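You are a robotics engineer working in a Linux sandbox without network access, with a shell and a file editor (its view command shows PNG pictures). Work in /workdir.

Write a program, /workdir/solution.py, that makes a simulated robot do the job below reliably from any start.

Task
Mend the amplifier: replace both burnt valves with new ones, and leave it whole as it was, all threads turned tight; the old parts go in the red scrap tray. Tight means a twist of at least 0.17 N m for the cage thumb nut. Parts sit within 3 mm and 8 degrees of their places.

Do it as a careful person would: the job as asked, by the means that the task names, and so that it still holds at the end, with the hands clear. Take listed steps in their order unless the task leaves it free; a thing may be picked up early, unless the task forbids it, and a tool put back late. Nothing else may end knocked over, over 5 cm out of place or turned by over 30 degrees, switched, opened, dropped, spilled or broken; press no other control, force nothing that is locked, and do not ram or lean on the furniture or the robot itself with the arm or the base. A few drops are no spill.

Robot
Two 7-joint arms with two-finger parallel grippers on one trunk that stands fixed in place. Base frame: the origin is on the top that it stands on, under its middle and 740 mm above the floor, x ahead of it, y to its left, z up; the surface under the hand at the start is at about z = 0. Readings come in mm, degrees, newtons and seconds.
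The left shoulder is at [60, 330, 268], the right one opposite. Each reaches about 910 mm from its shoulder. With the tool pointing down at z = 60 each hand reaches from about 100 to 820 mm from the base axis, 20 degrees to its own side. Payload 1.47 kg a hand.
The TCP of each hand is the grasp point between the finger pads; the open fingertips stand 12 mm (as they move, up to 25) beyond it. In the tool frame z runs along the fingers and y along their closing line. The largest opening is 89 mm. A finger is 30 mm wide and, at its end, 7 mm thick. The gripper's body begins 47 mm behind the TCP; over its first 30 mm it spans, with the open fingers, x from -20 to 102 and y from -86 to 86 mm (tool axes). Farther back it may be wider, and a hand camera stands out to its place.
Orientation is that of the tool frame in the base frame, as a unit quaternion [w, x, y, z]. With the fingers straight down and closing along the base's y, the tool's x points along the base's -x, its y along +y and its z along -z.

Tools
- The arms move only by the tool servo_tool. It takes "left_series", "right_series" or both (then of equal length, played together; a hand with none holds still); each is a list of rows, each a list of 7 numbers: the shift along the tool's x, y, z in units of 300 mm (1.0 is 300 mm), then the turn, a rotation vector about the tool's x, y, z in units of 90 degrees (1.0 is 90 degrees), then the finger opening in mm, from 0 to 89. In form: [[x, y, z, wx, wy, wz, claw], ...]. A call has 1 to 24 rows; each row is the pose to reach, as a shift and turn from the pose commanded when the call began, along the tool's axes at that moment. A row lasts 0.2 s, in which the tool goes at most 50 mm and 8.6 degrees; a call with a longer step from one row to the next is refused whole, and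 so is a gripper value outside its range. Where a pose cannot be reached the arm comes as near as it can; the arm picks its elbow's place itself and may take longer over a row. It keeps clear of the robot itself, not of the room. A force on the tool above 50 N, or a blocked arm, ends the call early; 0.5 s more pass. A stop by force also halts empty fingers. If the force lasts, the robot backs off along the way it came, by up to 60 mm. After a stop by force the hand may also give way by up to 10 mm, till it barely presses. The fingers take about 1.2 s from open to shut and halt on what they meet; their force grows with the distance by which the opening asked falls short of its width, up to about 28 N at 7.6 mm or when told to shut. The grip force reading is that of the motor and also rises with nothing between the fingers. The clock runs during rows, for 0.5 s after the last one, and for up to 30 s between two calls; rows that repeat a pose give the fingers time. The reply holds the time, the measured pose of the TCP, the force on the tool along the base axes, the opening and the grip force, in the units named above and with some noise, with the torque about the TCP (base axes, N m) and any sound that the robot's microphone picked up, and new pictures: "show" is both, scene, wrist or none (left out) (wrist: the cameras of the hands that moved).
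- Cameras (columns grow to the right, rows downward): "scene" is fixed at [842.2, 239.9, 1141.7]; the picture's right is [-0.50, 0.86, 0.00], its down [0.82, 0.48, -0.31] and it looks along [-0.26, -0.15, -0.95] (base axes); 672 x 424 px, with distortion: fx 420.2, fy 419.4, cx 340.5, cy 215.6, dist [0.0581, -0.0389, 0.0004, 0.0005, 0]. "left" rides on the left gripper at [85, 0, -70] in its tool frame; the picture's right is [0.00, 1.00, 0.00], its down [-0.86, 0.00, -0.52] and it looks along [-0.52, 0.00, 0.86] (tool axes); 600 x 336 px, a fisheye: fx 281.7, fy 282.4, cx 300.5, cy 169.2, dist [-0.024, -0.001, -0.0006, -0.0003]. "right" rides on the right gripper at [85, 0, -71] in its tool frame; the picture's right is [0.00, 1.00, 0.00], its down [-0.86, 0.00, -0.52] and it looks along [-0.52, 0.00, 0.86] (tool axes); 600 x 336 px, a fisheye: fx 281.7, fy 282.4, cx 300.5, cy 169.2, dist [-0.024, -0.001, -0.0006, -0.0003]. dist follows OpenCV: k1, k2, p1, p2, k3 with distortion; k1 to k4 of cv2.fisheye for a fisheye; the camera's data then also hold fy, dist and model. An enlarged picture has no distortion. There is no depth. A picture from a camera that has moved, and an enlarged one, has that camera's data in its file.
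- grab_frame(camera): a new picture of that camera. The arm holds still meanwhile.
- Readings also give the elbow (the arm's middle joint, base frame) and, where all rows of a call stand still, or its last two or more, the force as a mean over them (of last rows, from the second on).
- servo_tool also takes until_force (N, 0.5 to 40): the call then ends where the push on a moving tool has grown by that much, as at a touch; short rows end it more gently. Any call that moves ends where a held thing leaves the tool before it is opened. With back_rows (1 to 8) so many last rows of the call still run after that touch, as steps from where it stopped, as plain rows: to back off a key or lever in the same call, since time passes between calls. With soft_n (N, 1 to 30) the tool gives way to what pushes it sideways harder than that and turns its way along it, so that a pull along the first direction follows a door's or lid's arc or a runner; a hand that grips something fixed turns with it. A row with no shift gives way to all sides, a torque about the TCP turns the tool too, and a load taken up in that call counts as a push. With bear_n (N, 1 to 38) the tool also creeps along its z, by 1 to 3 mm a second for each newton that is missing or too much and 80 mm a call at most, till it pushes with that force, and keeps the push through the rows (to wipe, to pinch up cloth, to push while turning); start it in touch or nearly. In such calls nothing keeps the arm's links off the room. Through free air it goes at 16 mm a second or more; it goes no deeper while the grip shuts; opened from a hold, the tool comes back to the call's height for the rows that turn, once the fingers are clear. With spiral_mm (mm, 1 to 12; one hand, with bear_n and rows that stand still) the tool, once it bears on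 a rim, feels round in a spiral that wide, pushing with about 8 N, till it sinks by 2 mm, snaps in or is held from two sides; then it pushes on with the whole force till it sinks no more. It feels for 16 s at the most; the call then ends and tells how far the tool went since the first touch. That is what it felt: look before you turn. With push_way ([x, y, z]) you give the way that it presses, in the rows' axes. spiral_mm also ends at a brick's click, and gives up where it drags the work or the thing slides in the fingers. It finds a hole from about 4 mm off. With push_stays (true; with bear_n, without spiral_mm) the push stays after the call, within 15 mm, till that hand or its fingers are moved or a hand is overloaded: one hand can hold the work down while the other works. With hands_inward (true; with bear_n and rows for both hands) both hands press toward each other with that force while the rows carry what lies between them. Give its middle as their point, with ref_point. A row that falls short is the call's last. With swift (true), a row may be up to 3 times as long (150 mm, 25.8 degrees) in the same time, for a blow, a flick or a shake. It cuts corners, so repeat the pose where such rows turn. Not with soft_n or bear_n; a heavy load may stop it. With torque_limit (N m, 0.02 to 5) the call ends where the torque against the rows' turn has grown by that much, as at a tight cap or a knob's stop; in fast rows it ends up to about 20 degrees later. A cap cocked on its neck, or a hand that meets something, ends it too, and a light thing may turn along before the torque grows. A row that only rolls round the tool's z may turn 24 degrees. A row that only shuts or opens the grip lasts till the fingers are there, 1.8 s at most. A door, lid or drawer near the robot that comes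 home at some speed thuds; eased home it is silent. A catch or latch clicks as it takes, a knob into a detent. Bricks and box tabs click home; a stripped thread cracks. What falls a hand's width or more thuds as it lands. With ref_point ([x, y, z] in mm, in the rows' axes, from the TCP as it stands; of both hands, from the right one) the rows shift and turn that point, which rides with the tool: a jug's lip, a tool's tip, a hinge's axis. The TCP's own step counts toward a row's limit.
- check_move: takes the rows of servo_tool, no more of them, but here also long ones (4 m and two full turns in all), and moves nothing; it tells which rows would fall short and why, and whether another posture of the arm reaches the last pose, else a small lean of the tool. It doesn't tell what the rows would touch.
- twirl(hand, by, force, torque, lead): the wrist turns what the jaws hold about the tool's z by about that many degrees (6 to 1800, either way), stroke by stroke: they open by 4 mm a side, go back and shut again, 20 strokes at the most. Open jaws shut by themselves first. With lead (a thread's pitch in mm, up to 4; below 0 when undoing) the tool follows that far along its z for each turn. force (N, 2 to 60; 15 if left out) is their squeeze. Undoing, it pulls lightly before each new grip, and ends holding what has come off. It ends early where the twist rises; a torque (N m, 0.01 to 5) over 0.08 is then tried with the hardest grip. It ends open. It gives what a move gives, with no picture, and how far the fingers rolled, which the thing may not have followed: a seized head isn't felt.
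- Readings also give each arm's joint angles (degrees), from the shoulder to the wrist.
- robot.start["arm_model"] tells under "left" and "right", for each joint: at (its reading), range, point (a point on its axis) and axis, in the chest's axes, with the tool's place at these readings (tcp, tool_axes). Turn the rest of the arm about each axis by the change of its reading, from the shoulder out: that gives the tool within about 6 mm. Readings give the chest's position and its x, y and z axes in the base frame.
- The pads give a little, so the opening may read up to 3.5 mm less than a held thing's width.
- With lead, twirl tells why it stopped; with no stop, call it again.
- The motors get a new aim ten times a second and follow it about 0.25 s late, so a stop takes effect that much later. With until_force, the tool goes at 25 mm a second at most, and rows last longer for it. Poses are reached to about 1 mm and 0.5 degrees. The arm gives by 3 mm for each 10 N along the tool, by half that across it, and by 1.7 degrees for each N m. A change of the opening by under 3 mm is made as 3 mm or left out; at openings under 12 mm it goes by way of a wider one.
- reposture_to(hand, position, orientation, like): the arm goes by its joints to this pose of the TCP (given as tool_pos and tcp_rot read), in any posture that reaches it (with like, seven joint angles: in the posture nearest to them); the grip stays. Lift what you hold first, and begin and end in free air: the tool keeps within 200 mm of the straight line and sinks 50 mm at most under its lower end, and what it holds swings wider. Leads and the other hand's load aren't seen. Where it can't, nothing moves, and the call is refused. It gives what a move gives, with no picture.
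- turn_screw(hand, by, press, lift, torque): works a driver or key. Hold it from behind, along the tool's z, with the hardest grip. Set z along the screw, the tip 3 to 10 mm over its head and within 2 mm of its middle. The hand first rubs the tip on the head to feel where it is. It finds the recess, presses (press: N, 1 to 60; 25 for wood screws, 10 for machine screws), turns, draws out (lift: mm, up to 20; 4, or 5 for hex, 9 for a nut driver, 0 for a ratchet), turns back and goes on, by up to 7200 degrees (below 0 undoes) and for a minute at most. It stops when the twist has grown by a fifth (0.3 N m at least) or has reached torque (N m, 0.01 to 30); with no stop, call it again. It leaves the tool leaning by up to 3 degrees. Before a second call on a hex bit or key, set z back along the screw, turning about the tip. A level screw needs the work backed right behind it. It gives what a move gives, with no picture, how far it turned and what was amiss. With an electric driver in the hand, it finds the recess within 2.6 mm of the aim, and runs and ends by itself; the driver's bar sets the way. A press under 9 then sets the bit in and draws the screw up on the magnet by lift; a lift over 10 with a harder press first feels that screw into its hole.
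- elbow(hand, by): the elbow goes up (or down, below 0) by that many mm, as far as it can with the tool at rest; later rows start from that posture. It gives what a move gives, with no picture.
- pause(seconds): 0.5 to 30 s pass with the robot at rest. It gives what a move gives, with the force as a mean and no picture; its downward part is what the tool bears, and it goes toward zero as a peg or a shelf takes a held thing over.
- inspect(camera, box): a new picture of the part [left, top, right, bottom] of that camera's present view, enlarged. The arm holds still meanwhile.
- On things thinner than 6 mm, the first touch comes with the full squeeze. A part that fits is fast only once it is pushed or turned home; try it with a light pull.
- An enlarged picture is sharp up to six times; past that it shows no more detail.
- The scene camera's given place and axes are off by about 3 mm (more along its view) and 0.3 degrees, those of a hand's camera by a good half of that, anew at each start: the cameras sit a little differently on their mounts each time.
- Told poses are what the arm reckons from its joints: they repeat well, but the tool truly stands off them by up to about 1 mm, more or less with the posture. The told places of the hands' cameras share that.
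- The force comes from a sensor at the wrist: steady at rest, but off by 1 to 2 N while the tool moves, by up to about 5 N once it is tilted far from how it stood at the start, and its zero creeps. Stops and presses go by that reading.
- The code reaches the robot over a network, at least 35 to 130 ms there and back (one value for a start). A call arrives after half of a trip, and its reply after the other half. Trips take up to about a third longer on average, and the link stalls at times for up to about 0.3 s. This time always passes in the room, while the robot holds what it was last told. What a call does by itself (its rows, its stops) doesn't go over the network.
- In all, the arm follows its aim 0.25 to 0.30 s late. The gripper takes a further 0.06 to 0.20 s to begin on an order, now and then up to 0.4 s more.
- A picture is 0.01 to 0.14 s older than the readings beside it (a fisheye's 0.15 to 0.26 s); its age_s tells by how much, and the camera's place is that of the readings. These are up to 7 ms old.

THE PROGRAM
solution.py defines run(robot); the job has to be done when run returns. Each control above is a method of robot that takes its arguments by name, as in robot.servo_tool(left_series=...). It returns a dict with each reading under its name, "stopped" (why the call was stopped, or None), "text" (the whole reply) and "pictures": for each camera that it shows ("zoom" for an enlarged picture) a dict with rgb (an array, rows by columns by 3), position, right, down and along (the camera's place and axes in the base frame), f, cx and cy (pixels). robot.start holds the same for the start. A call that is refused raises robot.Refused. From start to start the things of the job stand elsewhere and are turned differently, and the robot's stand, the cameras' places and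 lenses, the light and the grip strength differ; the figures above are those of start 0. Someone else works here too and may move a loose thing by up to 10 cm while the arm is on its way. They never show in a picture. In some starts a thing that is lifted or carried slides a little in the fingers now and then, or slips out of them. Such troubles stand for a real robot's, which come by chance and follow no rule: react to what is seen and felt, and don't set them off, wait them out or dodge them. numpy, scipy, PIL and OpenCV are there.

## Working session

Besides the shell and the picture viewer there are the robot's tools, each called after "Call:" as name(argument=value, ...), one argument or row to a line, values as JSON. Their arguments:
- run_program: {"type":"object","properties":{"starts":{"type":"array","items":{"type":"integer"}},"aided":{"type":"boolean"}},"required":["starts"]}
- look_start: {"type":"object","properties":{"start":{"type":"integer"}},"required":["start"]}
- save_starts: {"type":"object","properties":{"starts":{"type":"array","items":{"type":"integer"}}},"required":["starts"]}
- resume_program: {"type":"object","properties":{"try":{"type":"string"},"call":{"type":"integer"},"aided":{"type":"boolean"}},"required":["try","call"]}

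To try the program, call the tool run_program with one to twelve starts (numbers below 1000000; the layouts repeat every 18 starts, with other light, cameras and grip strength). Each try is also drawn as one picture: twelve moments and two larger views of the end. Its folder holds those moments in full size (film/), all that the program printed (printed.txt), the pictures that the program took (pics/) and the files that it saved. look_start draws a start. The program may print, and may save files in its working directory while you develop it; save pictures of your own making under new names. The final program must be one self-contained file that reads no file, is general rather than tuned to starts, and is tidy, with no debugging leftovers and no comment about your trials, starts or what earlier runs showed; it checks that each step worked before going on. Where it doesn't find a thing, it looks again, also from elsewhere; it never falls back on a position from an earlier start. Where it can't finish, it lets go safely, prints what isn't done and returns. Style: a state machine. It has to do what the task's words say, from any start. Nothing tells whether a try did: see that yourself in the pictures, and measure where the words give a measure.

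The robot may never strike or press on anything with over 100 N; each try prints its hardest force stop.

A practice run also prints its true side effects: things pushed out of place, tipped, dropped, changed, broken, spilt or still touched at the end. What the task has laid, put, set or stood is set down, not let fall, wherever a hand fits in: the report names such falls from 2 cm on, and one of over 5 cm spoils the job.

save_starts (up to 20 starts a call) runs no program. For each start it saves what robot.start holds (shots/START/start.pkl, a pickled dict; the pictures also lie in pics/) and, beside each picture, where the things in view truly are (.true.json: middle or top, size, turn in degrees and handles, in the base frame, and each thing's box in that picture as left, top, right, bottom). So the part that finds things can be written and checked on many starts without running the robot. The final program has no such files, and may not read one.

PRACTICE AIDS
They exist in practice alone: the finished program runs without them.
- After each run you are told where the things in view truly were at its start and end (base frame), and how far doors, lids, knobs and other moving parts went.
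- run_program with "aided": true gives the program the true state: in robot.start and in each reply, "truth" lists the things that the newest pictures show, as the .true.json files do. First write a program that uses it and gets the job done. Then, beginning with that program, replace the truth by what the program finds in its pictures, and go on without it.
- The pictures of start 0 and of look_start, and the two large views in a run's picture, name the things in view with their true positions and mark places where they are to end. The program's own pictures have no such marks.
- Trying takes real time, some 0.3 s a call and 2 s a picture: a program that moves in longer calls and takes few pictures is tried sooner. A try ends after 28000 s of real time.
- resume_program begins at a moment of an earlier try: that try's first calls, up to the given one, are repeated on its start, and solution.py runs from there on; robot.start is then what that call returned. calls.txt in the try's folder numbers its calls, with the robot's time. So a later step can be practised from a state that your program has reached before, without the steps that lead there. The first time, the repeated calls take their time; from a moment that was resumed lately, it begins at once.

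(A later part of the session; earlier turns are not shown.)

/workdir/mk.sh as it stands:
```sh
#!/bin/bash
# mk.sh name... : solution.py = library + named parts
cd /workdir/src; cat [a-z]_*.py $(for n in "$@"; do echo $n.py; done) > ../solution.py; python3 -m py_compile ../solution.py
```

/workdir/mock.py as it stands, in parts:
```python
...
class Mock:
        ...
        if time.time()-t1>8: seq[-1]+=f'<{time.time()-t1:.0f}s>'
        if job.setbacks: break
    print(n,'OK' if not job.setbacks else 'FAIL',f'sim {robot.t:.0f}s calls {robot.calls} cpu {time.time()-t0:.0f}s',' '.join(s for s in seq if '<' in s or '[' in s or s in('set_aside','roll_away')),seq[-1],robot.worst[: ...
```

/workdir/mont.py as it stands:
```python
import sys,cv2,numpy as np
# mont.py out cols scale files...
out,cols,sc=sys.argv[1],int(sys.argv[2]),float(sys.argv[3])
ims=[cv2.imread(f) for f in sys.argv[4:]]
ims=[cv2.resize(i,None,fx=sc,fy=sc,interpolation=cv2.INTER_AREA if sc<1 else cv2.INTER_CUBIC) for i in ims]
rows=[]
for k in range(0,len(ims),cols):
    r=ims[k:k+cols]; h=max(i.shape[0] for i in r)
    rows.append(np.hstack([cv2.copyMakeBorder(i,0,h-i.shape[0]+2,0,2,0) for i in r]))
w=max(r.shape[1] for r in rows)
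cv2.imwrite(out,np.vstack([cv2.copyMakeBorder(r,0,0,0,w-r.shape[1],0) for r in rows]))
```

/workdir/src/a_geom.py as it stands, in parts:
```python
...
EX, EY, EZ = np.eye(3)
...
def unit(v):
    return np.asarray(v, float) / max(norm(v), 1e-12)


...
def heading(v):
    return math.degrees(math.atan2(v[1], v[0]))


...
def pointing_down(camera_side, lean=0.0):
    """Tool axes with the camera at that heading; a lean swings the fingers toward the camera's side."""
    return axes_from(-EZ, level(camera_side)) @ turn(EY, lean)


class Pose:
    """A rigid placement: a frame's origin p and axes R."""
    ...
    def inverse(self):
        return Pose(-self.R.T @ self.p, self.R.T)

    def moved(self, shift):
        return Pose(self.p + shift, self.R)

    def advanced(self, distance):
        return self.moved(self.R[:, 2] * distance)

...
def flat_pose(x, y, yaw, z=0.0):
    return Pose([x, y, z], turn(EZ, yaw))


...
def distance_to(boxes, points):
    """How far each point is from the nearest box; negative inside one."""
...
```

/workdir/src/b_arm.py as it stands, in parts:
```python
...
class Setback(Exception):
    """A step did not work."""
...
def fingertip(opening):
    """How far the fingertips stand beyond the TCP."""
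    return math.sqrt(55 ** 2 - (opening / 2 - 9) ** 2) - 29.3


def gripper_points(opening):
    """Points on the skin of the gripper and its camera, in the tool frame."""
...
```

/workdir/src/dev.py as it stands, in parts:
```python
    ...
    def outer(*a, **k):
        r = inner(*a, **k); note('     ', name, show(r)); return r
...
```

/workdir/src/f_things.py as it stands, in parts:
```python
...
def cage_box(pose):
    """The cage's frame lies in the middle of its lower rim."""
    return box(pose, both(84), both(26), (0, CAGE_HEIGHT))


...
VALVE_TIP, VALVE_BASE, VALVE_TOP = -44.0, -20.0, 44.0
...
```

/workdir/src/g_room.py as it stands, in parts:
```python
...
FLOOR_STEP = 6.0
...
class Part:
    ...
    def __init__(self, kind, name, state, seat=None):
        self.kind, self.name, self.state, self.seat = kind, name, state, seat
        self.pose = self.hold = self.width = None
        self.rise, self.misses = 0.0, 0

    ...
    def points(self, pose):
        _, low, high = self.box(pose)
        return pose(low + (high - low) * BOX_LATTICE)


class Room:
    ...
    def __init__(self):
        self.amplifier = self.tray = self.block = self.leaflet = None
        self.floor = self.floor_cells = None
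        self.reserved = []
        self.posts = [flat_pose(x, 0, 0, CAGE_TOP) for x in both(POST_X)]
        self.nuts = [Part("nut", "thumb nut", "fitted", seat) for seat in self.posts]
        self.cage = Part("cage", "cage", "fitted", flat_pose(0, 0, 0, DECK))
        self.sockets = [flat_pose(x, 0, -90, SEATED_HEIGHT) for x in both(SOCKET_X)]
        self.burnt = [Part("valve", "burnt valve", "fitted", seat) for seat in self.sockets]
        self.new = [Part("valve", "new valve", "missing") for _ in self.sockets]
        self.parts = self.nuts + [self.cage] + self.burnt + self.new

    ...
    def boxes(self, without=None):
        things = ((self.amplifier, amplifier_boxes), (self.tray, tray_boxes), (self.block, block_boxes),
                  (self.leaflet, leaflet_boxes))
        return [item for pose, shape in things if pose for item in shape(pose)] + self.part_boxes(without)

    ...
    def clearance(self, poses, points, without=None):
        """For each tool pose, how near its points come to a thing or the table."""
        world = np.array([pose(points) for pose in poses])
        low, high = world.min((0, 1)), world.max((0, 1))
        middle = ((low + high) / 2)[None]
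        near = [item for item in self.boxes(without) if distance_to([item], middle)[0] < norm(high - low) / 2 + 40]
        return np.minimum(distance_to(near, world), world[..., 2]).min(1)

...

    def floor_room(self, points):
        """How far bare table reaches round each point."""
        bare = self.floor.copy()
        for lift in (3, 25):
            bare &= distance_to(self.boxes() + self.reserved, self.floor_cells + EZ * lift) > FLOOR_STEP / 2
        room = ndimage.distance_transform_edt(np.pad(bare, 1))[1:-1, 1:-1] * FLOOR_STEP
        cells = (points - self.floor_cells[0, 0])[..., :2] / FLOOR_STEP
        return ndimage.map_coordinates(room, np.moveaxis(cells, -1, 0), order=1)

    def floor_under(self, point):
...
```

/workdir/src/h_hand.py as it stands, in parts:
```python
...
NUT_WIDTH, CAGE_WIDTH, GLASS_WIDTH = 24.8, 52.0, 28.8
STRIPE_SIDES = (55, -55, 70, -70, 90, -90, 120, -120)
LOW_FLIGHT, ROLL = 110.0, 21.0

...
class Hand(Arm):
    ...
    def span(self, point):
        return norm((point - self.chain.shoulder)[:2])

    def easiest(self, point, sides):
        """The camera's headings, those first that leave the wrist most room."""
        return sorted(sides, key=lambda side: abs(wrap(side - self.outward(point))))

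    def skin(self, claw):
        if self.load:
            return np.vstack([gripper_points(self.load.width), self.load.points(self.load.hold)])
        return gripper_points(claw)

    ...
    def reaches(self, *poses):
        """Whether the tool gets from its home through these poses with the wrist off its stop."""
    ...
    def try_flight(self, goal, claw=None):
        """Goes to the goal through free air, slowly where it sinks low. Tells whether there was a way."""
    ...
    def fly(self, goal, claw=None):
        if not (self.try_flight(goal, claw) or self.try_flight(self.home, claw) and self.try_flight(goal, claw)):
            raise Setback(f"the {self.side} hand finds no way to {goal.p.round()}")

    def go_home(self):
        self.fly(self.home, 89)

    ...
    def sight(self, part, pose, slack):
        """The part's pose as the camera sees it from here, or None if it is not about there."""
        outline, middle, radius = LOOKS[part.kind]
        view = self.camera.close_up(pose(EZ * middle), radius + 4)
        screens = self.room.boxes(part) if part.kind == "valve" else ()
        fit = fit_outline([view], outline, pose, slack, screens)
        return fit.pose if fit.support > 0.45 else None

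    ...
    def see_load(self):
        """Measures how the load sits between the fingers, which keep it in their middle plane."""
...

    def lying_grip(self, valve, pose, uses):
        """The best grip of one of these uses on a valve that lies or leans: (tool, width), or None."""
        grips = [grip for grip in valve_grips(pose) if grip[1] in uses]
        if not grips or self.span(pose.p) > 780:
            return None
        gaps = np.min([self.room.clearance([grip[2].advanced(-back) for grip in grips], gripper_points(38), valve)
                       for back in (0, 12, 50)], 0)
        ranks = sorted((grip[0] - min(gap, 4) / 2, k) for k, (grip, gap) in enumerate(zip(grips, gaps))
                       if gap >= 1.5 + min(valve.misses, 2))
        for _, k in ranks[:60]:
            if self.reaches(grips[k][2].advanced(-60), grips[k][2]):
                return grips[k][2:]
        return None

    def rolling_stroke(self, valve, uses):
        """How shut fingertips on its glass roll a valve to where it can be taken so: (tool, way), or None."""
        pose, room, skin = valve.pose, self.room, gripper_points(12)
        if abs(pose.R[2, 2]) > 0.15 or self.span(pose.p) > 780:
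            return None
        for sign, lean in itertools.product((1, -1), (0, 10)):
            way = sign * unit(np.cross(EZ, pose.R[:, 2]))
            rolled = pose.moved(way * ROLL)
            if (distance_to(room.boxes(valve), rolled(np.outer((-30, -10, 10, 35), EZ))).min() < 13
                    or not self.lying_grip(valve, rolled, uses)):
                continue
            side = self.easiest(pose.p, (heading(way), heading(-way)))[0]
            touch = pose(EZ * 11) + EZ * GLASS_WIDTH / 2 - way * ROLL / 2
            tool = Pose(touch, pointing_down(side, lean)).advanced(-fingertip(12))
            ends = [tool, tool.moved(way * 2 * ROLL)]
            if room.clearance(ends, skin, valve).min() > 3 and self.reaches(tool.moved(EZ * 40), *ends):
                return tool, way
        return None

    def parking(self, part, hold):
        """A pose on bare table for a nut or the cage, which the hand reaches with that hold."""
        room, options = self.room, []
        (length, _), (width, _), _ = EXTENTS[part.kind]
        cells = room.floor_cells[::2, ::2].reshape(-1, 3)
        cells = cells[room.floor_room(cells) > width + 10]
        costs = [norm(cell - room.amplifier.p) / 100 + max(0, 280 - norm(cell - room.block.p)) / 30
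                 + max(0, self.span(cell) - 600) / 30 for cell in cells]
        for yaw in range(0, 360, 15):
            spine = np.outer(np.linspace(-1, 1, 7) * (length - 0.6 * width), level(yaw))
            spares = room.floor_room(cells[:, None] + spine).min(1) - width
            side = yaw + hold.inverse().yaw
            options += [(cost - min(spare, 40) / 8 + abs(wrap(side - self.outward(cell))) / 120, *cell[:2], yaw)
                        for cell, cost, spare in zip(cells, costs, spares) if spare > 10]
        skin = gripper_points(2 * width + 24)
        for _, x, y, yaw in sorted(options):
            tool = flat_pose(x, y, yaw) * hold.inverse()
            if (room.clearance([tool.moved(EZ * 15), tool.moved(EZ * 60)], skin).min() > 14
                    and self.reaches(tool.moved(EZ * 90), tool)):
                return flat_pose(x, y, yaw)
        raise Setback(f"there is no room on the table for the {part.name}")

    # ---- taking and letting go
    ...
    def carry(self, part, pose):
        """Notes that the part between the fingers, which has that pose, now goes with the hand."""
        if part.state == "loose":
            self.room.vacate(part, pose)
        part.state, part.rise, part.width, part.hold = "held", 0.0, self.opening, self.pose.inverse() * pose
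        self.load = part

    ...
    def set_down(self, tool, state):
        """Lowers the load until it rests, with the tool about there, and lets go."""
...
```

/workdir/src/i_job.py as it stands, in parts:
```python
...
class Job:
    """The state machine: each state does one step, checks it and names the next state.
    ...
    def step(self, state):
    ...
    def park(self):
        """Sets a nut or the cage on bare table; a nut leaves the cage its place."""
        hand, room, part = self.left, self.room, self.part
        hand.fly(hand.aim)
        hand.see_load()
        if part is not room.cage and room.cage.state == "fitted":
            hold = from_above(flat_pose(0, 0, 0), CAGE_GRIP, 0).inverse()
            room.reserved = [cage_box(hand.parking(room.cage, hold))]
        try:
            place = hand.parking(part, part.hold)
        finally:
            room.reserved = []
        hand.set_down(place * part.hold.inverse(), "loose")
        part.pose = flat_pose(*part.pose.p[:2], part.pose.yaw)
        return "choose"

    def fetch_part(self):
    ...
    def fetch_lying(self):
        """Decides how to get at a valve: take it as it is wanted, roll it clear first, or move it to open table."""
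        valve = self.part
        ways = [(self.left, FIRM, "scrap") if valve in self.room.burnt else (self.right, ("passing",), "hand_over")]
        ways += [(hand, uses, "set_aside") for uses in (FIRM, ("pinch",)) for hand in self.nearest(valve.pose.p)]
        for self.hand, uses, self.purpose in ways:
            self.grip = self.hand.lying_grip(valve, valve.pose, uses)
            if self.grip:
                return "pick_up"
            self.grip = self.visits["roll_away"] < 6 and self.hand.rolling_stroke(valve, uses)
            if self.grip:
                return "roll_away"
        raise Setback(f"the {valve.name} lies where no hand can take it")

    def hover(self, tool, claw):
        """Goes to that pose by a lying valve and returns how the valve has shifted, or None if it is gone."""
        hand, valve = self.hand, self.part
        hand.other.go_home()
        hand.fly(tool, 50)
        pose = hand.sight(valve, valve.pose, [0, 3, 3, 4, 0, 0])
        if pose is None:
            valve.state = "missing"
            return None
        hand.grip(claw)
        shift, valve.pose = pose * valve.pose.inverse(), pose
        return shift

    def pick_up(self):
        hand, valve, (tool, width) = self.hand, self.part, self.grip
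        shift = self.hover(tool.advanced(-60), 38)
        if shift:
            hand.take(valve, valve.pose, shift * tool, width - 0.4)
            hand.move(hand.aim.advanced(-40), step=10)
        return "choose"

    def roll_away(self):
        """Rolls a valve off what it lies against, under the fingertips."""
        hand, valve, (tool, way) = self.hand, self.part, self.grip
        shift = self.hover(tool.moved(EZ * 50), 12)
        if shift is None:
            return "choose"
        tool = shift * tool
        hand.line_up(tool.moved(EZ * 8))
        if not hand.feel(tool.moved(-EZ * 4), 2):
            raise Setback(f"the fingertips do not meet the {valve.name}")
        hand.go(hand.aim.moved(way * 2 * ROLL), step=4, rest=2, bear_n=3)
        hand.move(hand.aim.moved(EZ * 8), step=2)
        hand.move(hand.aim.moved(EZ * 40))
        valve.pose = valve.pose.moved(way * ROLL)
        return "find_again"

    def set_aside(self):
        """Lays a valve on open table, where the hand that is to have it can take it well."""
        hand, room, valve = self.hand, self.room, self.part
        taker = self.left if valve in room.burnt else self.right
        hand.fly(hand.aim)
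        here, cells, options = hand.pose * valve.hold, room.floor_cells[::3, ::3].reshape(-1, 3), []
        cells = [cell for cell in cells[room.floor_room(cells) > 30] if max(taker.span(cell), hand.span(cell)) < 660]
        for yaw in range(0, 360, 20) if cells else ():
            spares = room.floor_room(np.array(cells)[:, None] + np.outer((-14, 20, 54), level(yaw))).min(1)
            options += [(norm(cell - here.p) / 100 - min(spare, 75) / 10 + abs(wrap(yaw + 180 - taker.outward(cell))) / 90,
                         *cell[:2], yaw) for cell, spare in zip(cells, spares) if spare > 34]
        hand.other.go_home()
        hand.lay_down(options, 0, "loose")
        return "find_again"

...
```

```bash
cd /workdir && python3 - <<'EOF'
p='src/h_hand.py'; s=open(p).read()
s=s.replace('''    def lying_grip(self, valve, pose, uses):
        """The best grip of one of these uses on a valve that lies or leans: (tool, width), or None."""''','''    def lying_grip(self, valve, pose, uses, gape):
        """The best grip of one of these uses on a valve that lies or leans: (tool, width, gape), or None."""''')
s=s.replace("for grip in grips], gripper_points(38), valve)","for grip in grips], gripper_points(gape), valve)")
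s=s.replace("                return grips[k][2:]\n","                return (*grips[k][2:], gape)\n")
s=s.replace("""        for sign, lean in itertools.product((1, -1), (0, 10)):
            way = sign * unit(np.cross(EZ, pose.R[:, 2]))
            rolled = pose.moved(way * ROLL)
            if (distance_to(room.boxes(valve), rolled(np.outer((-30, -10, 10, 35), EZ))).min() < 13
                    or not self.lying_grip(valve, rolled, uses)):
                continue
""","""        for distance, sign, lean in itertools.product((15, 30), (1, -1), (0, 10)):
            way = sign * unit(np.cross(EZ, pose.R[:, 2]))
            rolled = pose.moved(way * distance)
            if (distance_to(room.boxes(valve), rolled(np.outer((-30, -10, 10, 35), EZ))).min() < 13
                    or not self.lying_grip(valve, rolled, uses, WIDE_GAPE)):
                continue
""")
s=s.replace("LOW_FLIGHT, ROLL = 110.0, 21.0","LOW_FLIGHT, ROLL, WIDE_GAPE, NARROW_GAPE = 110.0, 21.0, 46.0, 39.0")
s=s.replace('''    def parking(self, part, hold):
        """A pose on bare table for a nut or the cage, which the hand reaches with that hold."""''','''    def parkings(self, part, hold):
        """Poses on bare table for a nut or the cage that the hand reaches with that hold, the best first."""''')
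s=s.replace("""                return flat_pose(x, y, yaw)
        raise Setback(f"there is no room on the table for the {part.name}")
""","""                yield flat_pose(x, y, yaw)
""")
open(p,'w').write(s)
p='src/i_job.py'; s=open(p).read()
s=s.replace("""            room.reserved = [cage_box(hand.parking(room.cage, hold))]
        try:
            place = hand.parking(part, part.hold)
        finally:
            room.reserved = []
        hand.set_down(place * part.hold.inverse(), "loose")
        part.pose = flat_pose(*part.pose.p[:2], part.pose.yaw)
        return "choose"
""","""            reserved = [cage_box(place) for place in itertools.islice(hand.parkings(room.cage, hold), 1)]
        for place in itertools.islice(hand.parkings(part, part.hold, reserved), 80):
            tool = place * part.hold.inverse()
            if hand.try_flight(tool.moved(EZ * 30)):
                hand.set_down(tool, "loose")
                part.pose = flat_pose(*part.pose.p[:2], part.pose.yaw)
                return "choose"
        hand.go_home()
        raise Setback(f"there is no room on the table for the {part.name}")
""")
s=s.replace("""        hand, room, part = self.left, self.room, self.part
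        hand.fly(hand.aim)
        hand.see_load()
        if part is not room.cage""","""        hand, room, part, reserved = self.left, self.room, self.part, []
        hand.fly(hand.aim)
        hand.see_load()
        if part is not room.cage""")
s=s.replace("""            self.grip = self.hand.lying_grip(valve, valve.pose, uses)
            if self.grip:
                return "pick_up"
            self.grip = self.visits["roll_away"] < 6 and self.hand.rolling_stroke(valve, uses)
            if self.grip:
                return "roll_away"
""","""            self.grip = self.hand.lying_grip(valve, valve.pose, uses, WIDE_GAPE)
            self.stroke = not self.grip and valve.rolls < 4 and self.hand.rolling_stroke(valve, uses)
            if self.stroke:
                return "roll_away"
            self.grip = self.grip or self.hand.lying_grip(valve, valve.pose, uses, NARROW_GAPE)
            if self.grip:
                return "pick_up"
""")
s=s.replace("""        hand, valve, (tool, width) = self.hand, self.part, self.grip
        shift = self.hover(tool.advanced(-60), 38)""","""        hand, valve, (tool, width, gape) = self.hand, self.part, self.grip
        shift = self.hover(tool.advanced(-60), gape)""")
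s=s.replace("""        hand, valve, (tool, way) = self.hand, self.part, self.grip
""","""        hand, valve, (tool, way) = self.hand, self.part, self.stroke
        valve.rolls += 1
""")
s=s.replace("""        hand.fly(tool, 50)
        pose = hand.sight(valve""","""        hand.fly(tool, 55)
        pose = hand.sight(valve""")
open(p,'w').write(s)
p='src/h_hand.py'; s=open(p).read()
s=s.replace("def parkings(self, part, hold):","def parkings(self, part, hold, reserved=()):")
s=s.replace("cells = cells[room.floor_room(cells) > width + 10]","floor_room = room.floor_room(reserved)\n        cells = cells[floor_room(cells) > width + 10]")
s=s.replace("spares = room.floor_room(cells[:, None] + spine).min(1) - width","spares = floor_room(cells[:, None] + spine).min(1) - width")
s=s.replace('''        part.state, part.rise, part.width, part.hold = "held", 0.0, self.opening, self.pose.inverse() * pose
        self.load = part''','''        part.state, part.rise, part.width, part.hold = "held", 0.0, self.opening, self.pose.inverse() * pose
        self.load, part.rolls = part, 0''')
open(p,'w').write(s)
p='src/g_room.py'; s=open(p).read()
s=s.replace("self.rise, self.misses = 0.0, 0","self.rise, self.misses, self.rolls = 0.0, 0, 0")
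s=s.replace("        self.reserved = []\n","")
s=s.replace('''    def floor_room(self, points):
        """How far bare table reaches round each point."""
        bare = self.floor.copy()
        for lift in (3, 25):
            bare &= distance_to(self.boxes() + self.reserved, self.floor_cells + EZ * lift) > FLOOR_STEP / 2
        room = ndimage.distance_transform_edt(np.pad(bare, 1))[1:-1, 1:-1] * FLOOR_STEP
        cells = (points - self.floor_cells[0, 0])[..., :2] / FLOOR_STEP
        return ndimage.map_coordinates(room, np.moveaxis(cells, -1, 0), order=1)
''','''    def floor_room(self, reserved=()):
        """A function that tells how far bare table reaches round each of some points."""
        bare, corner = self.floor.copy(), self.floor_cells[0, 0]
        for lift in (3, 25):
            bare &= distance_to(self.boxes() + list(reserved), self.floor_cells + EZ * lift) > FLOOR_STEP / 2
        room = ndimage.distance_transform_edt(np.pad(bare, 1))[1:-1, 1:-1] * FLOOR_STEP
        return lambda points: ndimage.map_coordinates(room, np.moveaxis(points - corner, -1, 0)[:2] / FLOOR_STEP, order=1)
''')
open(p,'w').write(s)
p='src/i_job.py'; s=open(p).read()
s=s.replace("""        cells = [cell for cell in cells[room.floor_room(cells) > 30]""","""        floor_room = room.floor_room()
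        cells = [cell for cell in cells[floor_room(cells) > 30]""")
s=s.replace("spares = room.floor_room(np.array(cells)","spares = floor_room(np.array(cells)")
open(p,'w').write(s)
EOF
grep -n "floor_room\|reserved" src/[a-z]_*.py
sed -i 's/        if job.setbacks: break/        if job.setbacks: print([(v.state,v.pose.p.round(),v.pose.R[:,2].round(2)) for v in job.room.new if v.pose], job.room.block.p, job.room.block.yaw); break/' mock.py
(python3 mock.py 28 17 16 > m_a.txt 2>&1 &) ; python3 mock.py 34 35 30; sleep 5; cat m_a.txt
```

```text
src/g_room.py:113:    def floor_room(self, reserved=()):
src/g_room.py:117:            bare &= distance_to(self.boxes() + list(reserved), self.floor_cells + EZ * lift) > FLOOR_STEP / 2
src/h_hand.py:310:    def parkings(self, part, hold, reserved=()):
src/h_hand.py:315:        floor_room = room.floor_room(reserved)
src/h_hand.py:316:        cells = cells[floor_room(cells) > width + 10]
src/h_hand.py:321:            spares = floor_room(cells[:, None] + spine).min(1) - width
src/i_job.py:284:        hand, room, part, reserved = self.left, self.room, self.part, []
src/i_job.py:289:            reserved = [cage_box(place) for place in itertools.islice(hand.parkings(room.cage, hold), 1)]
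src/i_job.py:290:        for place in itertools.islice(hand.parkings(part, part.hold, reserved), 80):
src/i_job.py:530:        floor_room = room.floor_room()
src/i_job.py:531:        cells = [cell for cell in cells[floor_room(cells) > 30] if max(taker.span(cell), hand.span(cell)) < 660]
src/i_job.py:533:            spares = floor_room(np.array(cells)[:, None] + np.outer((-14, 20, 54), level(yaw))).min(1)
fetch_lying: the new valve lies where no hand can take it
[('mended', array([601.,  38.,  84.]), array([-0.,  0.,  1.])), ('loose', array([ 634., -165.,   15.]), array([ 0.03,  1.  , -0.03]))] [ 580. -234.    0.] 88.0
34 FAIL sim 287s calls 130 cpu 20s roll_away fetch_lying []
The amplifier is mended.
35 OK sim 570s calls 260 cpu 11s roll_away roll_away roll_away fetch_part[494, 150] fetch_part[458, 306] fetch_part[506, 366] report []
The amplifier is mended.
30 OK sim 547s calls 249 cpu 8s roll_away roll_away fetch_part[338, -186] fetch_part[446, 390] fetch_part[662, 342] report []
The amplifier is mended.
28 OK sim 531s calls 241 cpu 14s roll_away fetch_part[326, -174] fetch_part[386, 162] fetch_part[398, 234] report []
The amplifier is mended.
17 OK sim 546s calls 250 cpu 8s roll_away roll_away fetch_part[494, 138] fetch_part[506, 294] fetch_part[518, 366] report []
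The amplifier is mended.
16 OK sim 568s calls 262 cpu 10s roll_away roll_away set_aside fetch_part[434, 18] fetch_part[374, 162] fetch_part[662, 234] report []
```

```bash
cd /workdir && cat > m4.py <<'EOF'
import mock, sys
from mock import *
n=int(sys.argv[1]); np.random.seed(n); mock.FLIP=1 if n<18 else -1; robot=Mock(n); mock.JOB=job=Job(robot); state='survey'
while state and not job.setbacks:
    last=state; state=job.step(state)
room=job.room; valve=job.part; pose=valve.pose; self=job.right; skin=gripper_points(12)
print(room.amplifier.p, room.amplifier.yaw)
for distance, sign, lean in itertools.product((15, 30, 45), (1, -1), (0, 10)):
    way = sign * unit(np.cross(EZ, pose.R[:, 2])); rolled = pose.moved(way * distance)
    d=distance_to(room.boxes(valve), rolled(np.outer((-30, -10, 10, 35), EZ))).min()
    g=self.lying_grip(valve, rolled, ('passing',), 46)
    side = self.easiest(pose.p, (heading(way), heading(-way)))[0]
    touch = pose(EZ * 11) + EZ * GLASS_WIDTH / 2 - way * ROLL / 2
    tool = Pose(touch, pointing_down(side, lean)).advanced(-fingertip(12))
    ends = [tool, tool.moved(way * 2 * ROLL)]
    print(distance,way.round(1),lean,round(d,1),g is not None,room.clearance(ends, skin, valve).round(1),self.reaches(tool.moved(EZ * 40), *ends))
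    pts=ends[0](skin); dd=distance_to(room.boxes(valve),pts); print('   ',skin[dd.argmin()])
EOF
python3 m4.py 34 | tail -40; python3 mont.py v/a.png 2 1 shots/16/pics/000_scene.png shots/34/pics/000_scene.png shots/16/pics/000_right.png shots/34/pics/000_right.png
```

```text
fetch_lying: the new valve lies where no hand can take it
[591.  62.   0.] 113.0
15 [-1.  0.  0.] 0 1.6 False [ 0.2 -2.4] True
    [-20. -47. -47.]
15 [-1.  0.  0.] 10 1.6 False [-1.  -2.3] True
    [-20. -47. -47.]
15 [ 1. -0. -0.] 0 20.4 False [-2.4  9.1] True
    [-20. -47. -47.]
15 [ 1. -0. -0.] 10 20.4 False [-4.5  3.9] True
    [ -7. -47. -47.]
30 [-1.  0.  0.] 0 -7.7 False [ 0.2 -2.4] True
    [-20. -47. -47.]
30 [-1.  0.  0.] 10 -7.7 False [-1.  -2.3] True
    [-20. -47. -47.]
30 [ 1. -0. -0.] 0 26.7 True [-2.4  9.1] True
    [-20. -47. -47.]
30 [ 1. -0. -0.] 10 26.7 True [-4.5  3.9] True
    [ -7. -47. -47.]
45 [-1.  0.  0.] 0 -7.7 False [ 0.2 -2.4] True
    [-20. -47. -47.]
45 [-1.  0.  0.] 10 -7.7 False [-1.  -2.3] True
    [-20. -47. -47.]
45 [ 1. -0. -0.] 0 33.1 True [-2.4  9.1] True
    [-20. -47. -47.]
45 [ 1. -0. -0.] 10 33.1 True [-4.5  3.9] True
    [ -7. -47. -47.]
```

View /workdir/v/a.png

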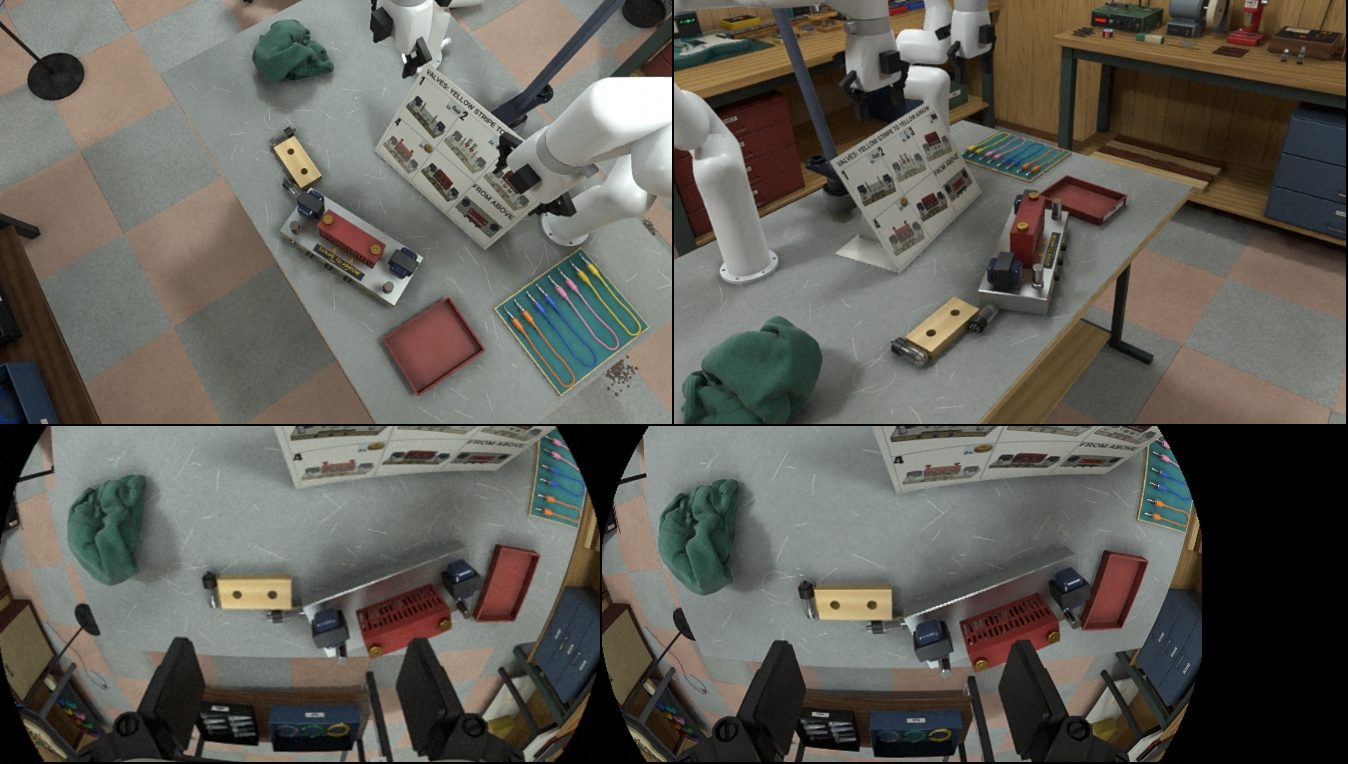

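```bash
cd /workdir && python3 - <<'EOF'
p='src/h_hand.py'; s=open(p).read()
a=s.index("    def rolling_stroke"); b=s.index("    def parkings")
s=s[:a]+'''    def rolling_stroke(self, valve, uses):
        """How shut fingertips on top of a valve roll it toward where it can be taken so: (tool, way), or None."""
        pose, room, skin = valve.pose, self.room, gripper_points(12)
        if abs(pose.R[2, 2]) > 0.15 or self.span(pose.p) > 780:
            return None
        for distance, sign in itertools.product((15, 30, 45), (1, -1)):
            way = sign * unit(np.cross(EZ, pose.R[:, 2]))
            track = np.array([pose(EZ * z) + way * gone for z in (-30, -10, 10, 35) for gone in (10, distance)])
            if (distance_to(room.boxes(valve), track).min() < 13
                    or not self.lying_grip(valve, pose.moved(way * distance), uses, WIDE_GAPE)):
                continue
            sides = self.easiest(pose.p, (heading(way), heading(-way)))
            for side, lean, (along, radius) in itertools.product(sides, (0, 10), ((11, 14.4), (VALVE_BASE, 16))):
                touch = pose(EZ * along) + EZ * radius - way * ROLL / 2
                tool = Pose(touch, pointing_down(side, lean)).advanced(-fingertip(12))
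                ends = [tool, tool.moved(way * 2 * ROLL)]
                if room.clearance(ends, skin, valve).min() > 5 and self.reaches(tool.moved(EZ * 40), *ends):
                    return tool, way
        return None

'''+s[b:]
open(p,'w').write(s)
EOF
(python3 mock.py 0 1 2 4 5 7 9 10 12 13 14 16 17 > m_a.txt 2>&1 &) ; python3 mock.py 34 35 18 19 20 22 23 25 27 28 30 31 32 | grep -v mended; sleep 5; grep -v mended m_a.txt; ./mk.sh dev e9
```

```text
34 OK sim 535s calls 249 cpu 8s roll_away roll_away fetch_part[434, 6] fetch_part[386, 150] fetch_part[662, 246] report []
35 OK sim 570s calls 260 cpu 9s roll_away roll_away roll_away fetch_part[494, 150] fetch_part[458, 306] fetch_part[506, 366] report []
18 OK sim 520s calls 231 cpu 7s fetch_part[686, 234] fetch_part[410, 390] fetch_part[506, 426] report []
19 OK sim 529s calls 240 cpu 7s roll_away fetch_part[506, 258] fetch_part[434, 114] fetch_part[458, 330] report []
20 OK sim 517s calls 232 cpu 7s roll_away fetch_part[422, 30] fetch_part[386, 186] fetch_part[422, 294] report []
22 OK sim 515s calls 231 cpu 7s roll_away fetch_part[302, 246] fetch_part[650, 222] fetch_part[458, 294] report []
23 OK sim 514s calls 232 cpu 7s roll_away fetch_part[422, 138] fetch_part[434, 282] fetch_part[422, 354] report []
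25 OK sim 527s calls 242 cpu 6s roll_away fetch_part[614, 222] fetch_part[422, 6] fetch_part[386, -54] report []
27 OK sim 501s calls 222 cpu 6s fetch_part[374, -126] fetch_part[446, 354] fetch_part[506, 402] report []
28 OK sim 531s calls 241 cpu 7s roll_away fetch_part[326, -174] fetch_part[386, 162] fetch_part[398, 234] report []
30 OK sim 552s calls 253 cpu 8s roll_away set_aside fetch_part[338, -186] fetch_part[446, 390] fetch_part[662, 342] report []
31 OK sim 553s calls 254 cpu 9s roll_away set_aside fetch_part[410, 42] fetch_part[422, 198] fetch_part[446, 282] report []
32 OK sim 547s calls 250 cpu 7s roll_away roll_away fetch_part[470, 66] fetch_part[434, -90] fetch_part[470, 210] report []
0 OK sim 527s calls 240 cpu 7s roll_away fetch_part[434, 414] fetch_part[674, 246] fetch_part[674, 330] report []
1 OK sim 523s calls 240 cpu 7s roll_away fetch_part[506, 258] fetch_part[434, 114] fetch_part[458, 330] report []
2 OK sim 513s calls 232 cpu 7s roll_away fetch_part[422, 30] fetch_part[386, 186] fetch_part[422, 294] report []
4 OK sim 515s calls 231 cpu 7s roll_away fetch_part[302, 246] fetch_part[650, 234] fetch_part[458, 294] report []
5 OK sim 517s calls 232 cpu 7s roll_away fetch_part[422, 138] fetch_part[434, 282] fetch_part[422, 354] report []
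7 OK sim 521s calls 240 cpu 6s roll_away fetch_part[410, -42] fetch_part[638, 198] fetch_part[578, 246] report []
9 OK sim 514s calls 231 cpu 7s roll_away fetch_part[362, -162] fetch_part[446, 354] fetch_part[506, 402] report []
10 OK sim 529s calls 241 cpu 7s roll_away fetch_part[326, -162] fetch_part[386, 162] fetch_part[398, 234] report []
12 OK sim 538s calls 240 cpu 7s roll_away fetch_part[338, -162] fetch_part[446, 378] fetch_part[662, 342] report []
13 OK sim 551s calls 254 cpu 9s roll_away set_aside fetch_part[410, 42] fetch_part[422, 198] fetch_part[446, 282] report []
14 OK sim 539s calls 249 cpu 7s roll_away roll_away fetch_part[458, 42] fetch_part[470, 186] fetch_part[434, -102] report []
16 OK sim 568s calls 262 cpu 10s roll_away roll_away set_aside fetch_part[434, 18] fetch_part[374, 162] fetch_part[662, 234] report []
17 OK sim 546s calls 250 cpu 8s roll_away roll_away fetch_part[494, 138] fetch_part[506, 294] fetch_part[518, 366] report []
```

Call:
run_program(
  starts=[70,67],
  aided=true,
)

```text
start 70: the program ran to its end; ended at 209 s after 134 calls; force stops 0; side effects: head new0 is still touched; picture: runs/016_start70/film.png
truly, at the start (base frame, mm): amplifier chassis middle [597.0, 65.0, 77.0], turned 113.0 degrees; valve cage middle [591.0, 62.0, 96.0], turned 113.0 degrees; new valve middle [572.0, -324.0, 15.0], turned 81.0 degrees; new valve middle [634.0, -165.0, 15.0], turned 178.0 degrees; cage thumb nut middle [618.0, 0.0, 149.0], turned 113.0 degrees; cage thumb nut middle [564.0, 124.0, 149.0], turned 113.0 degrees; burnt valve middle [602.0, 38.0, 84.0], turned 113.0 degrees; burnt valve middle [581.0, 86.0, 84.0], turned 113.0 degrees; red scrap tray top [557.0, 385.0, 3.0], turned 88.0 degrees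; amplifier leaflet middle [234.0, 44.0, 133.0], turned 101.0 degrees
truly, at the end (base frame, mm): amplifier chassis middle [597.0, 65.0, 77.0], turned 113.0 degrees; valve cage middle [591.0, 62.0, 96.0], turned 113.0 degrees; new valve middle [499.0, -130.0, 270.0], turned -44.0 degrees; new valve middle [561.0, 390.0, 19.0], turned 139.0 degrees; cage thumb nut middle [618.0, 0.0, 149.0], turned 113.0 degrees; cage thumb nut middle [564.0, 124.0, 149.0], turned 113.0 degrees; burnt valve middle [602.0, 38.0, 84.0], turned 113.0 degrees; burnt valve middle [581.0, 86.0, 84.0], turned 113.0 degrees; red scrap tray top [558.0, 385.0, 3.0], turned 88.0 degrees; valve block middle [579.0, -235.0, 12.0], turned 90.0 degrees; green band t-shirt middle [412.0, -544.0, 46.0], its own corners (two of the hem, then the upper outer ends) [[313.0, -501.0, 2.0], [345.0, -519.0, 1.0], [315.0, -583.0, 30.0], [315.0, -569.0, 4.0]], the middle of its top edge [470.0, -565.0, 79.0], 13% lying open; amplifier leaflet middle [234.0, 44.0, 133.0], turned 101.0 degrees

start 67: the program ran to its end; ended at 148 s after 94 calls; force stops 0; side effects: head new0 is still touched; picture: runs/016_start67/film.png
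truly, at the start (base frame, mm): amplifier chassis middle [568.0, 68.0, 77.0], turned 88.0 degrees; valve cage middle [561.0, 69.0, 96.0], turned 88.0 degrees; new valve middle [665.0, -236.0, 15.0], turned -3.0 degrees; new valve middle [604.0, -138.0, 40.0], turned -40.0 degrees; cage thumb nut middle [559.0, 1.0, 149.0], turned 88.0 degrees; cage thumb nut middle [563.0, 137.0, 149.0], turned 88.0 degrees; burnt valve middle [560.0, 43.0, 84.0], turned 88.0 degrees; burnt valve middle [562.0, 95.0, 84.0], turned 88.0 degrees; red scrap tray top [563.0, 417.0, 3.0], turned 55.0 degrees; amplifier leaflet middle [220.0, 0.0, 133.0], turned 83.0 degrees; valve block middle [602.0, -242.0, 12.0], turned 85.0 degrees
truly, at the end (base frame, mm): amplifier chassis middle [568.0, 68.0, 77.0], turned 88.0 degrees; valve cage middle [561.0, 69.0, 96.0], turned 88.0 degrees; new valve middle [541.0, 417.0, 81.0], turned 117.0 degrees; new valve middle [604.0, -138.0, 40.0], turned -40.0 degrees; cage thumb nut middle [559.0, 1.0, 149.0], turned 88.0 degrees; cage thumb nut middle [563.0, 137.0, 149.0], turned 88.0 degrees; burnt valve middle [560.0, 43.0, 84.0], turned 88.0 degrees; burnt valve middle [562.0, 95.0, 84.0], turned 88.0 degrees; red scrap tray top [563.0, 417.0, 3.0], turned 55.0 degrees; red scrap tray middle [563.0, 417.0, 15.0], turned 55.0 degrees; orange jack plug middle [348.0, 446.0, 16.0], turned 1.0 degrees; orange jack plug middle [314.0, 446.0, 16.0], turned 0.0 degrees; blue jack plug middle [274.0, 446.0, 16.0], turned 178.0 degrees; orange patch cord middle [331.0, 564.0, 12.0]; blue jack plug middle [240.0, 446.0, 16.0], turned 1.0 degrees; blue patch cord middle [256.0, 564.0, 12.0]
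plug: the new valve does not come to rest where it should
plug: the new valve does not come to rest where it should
```

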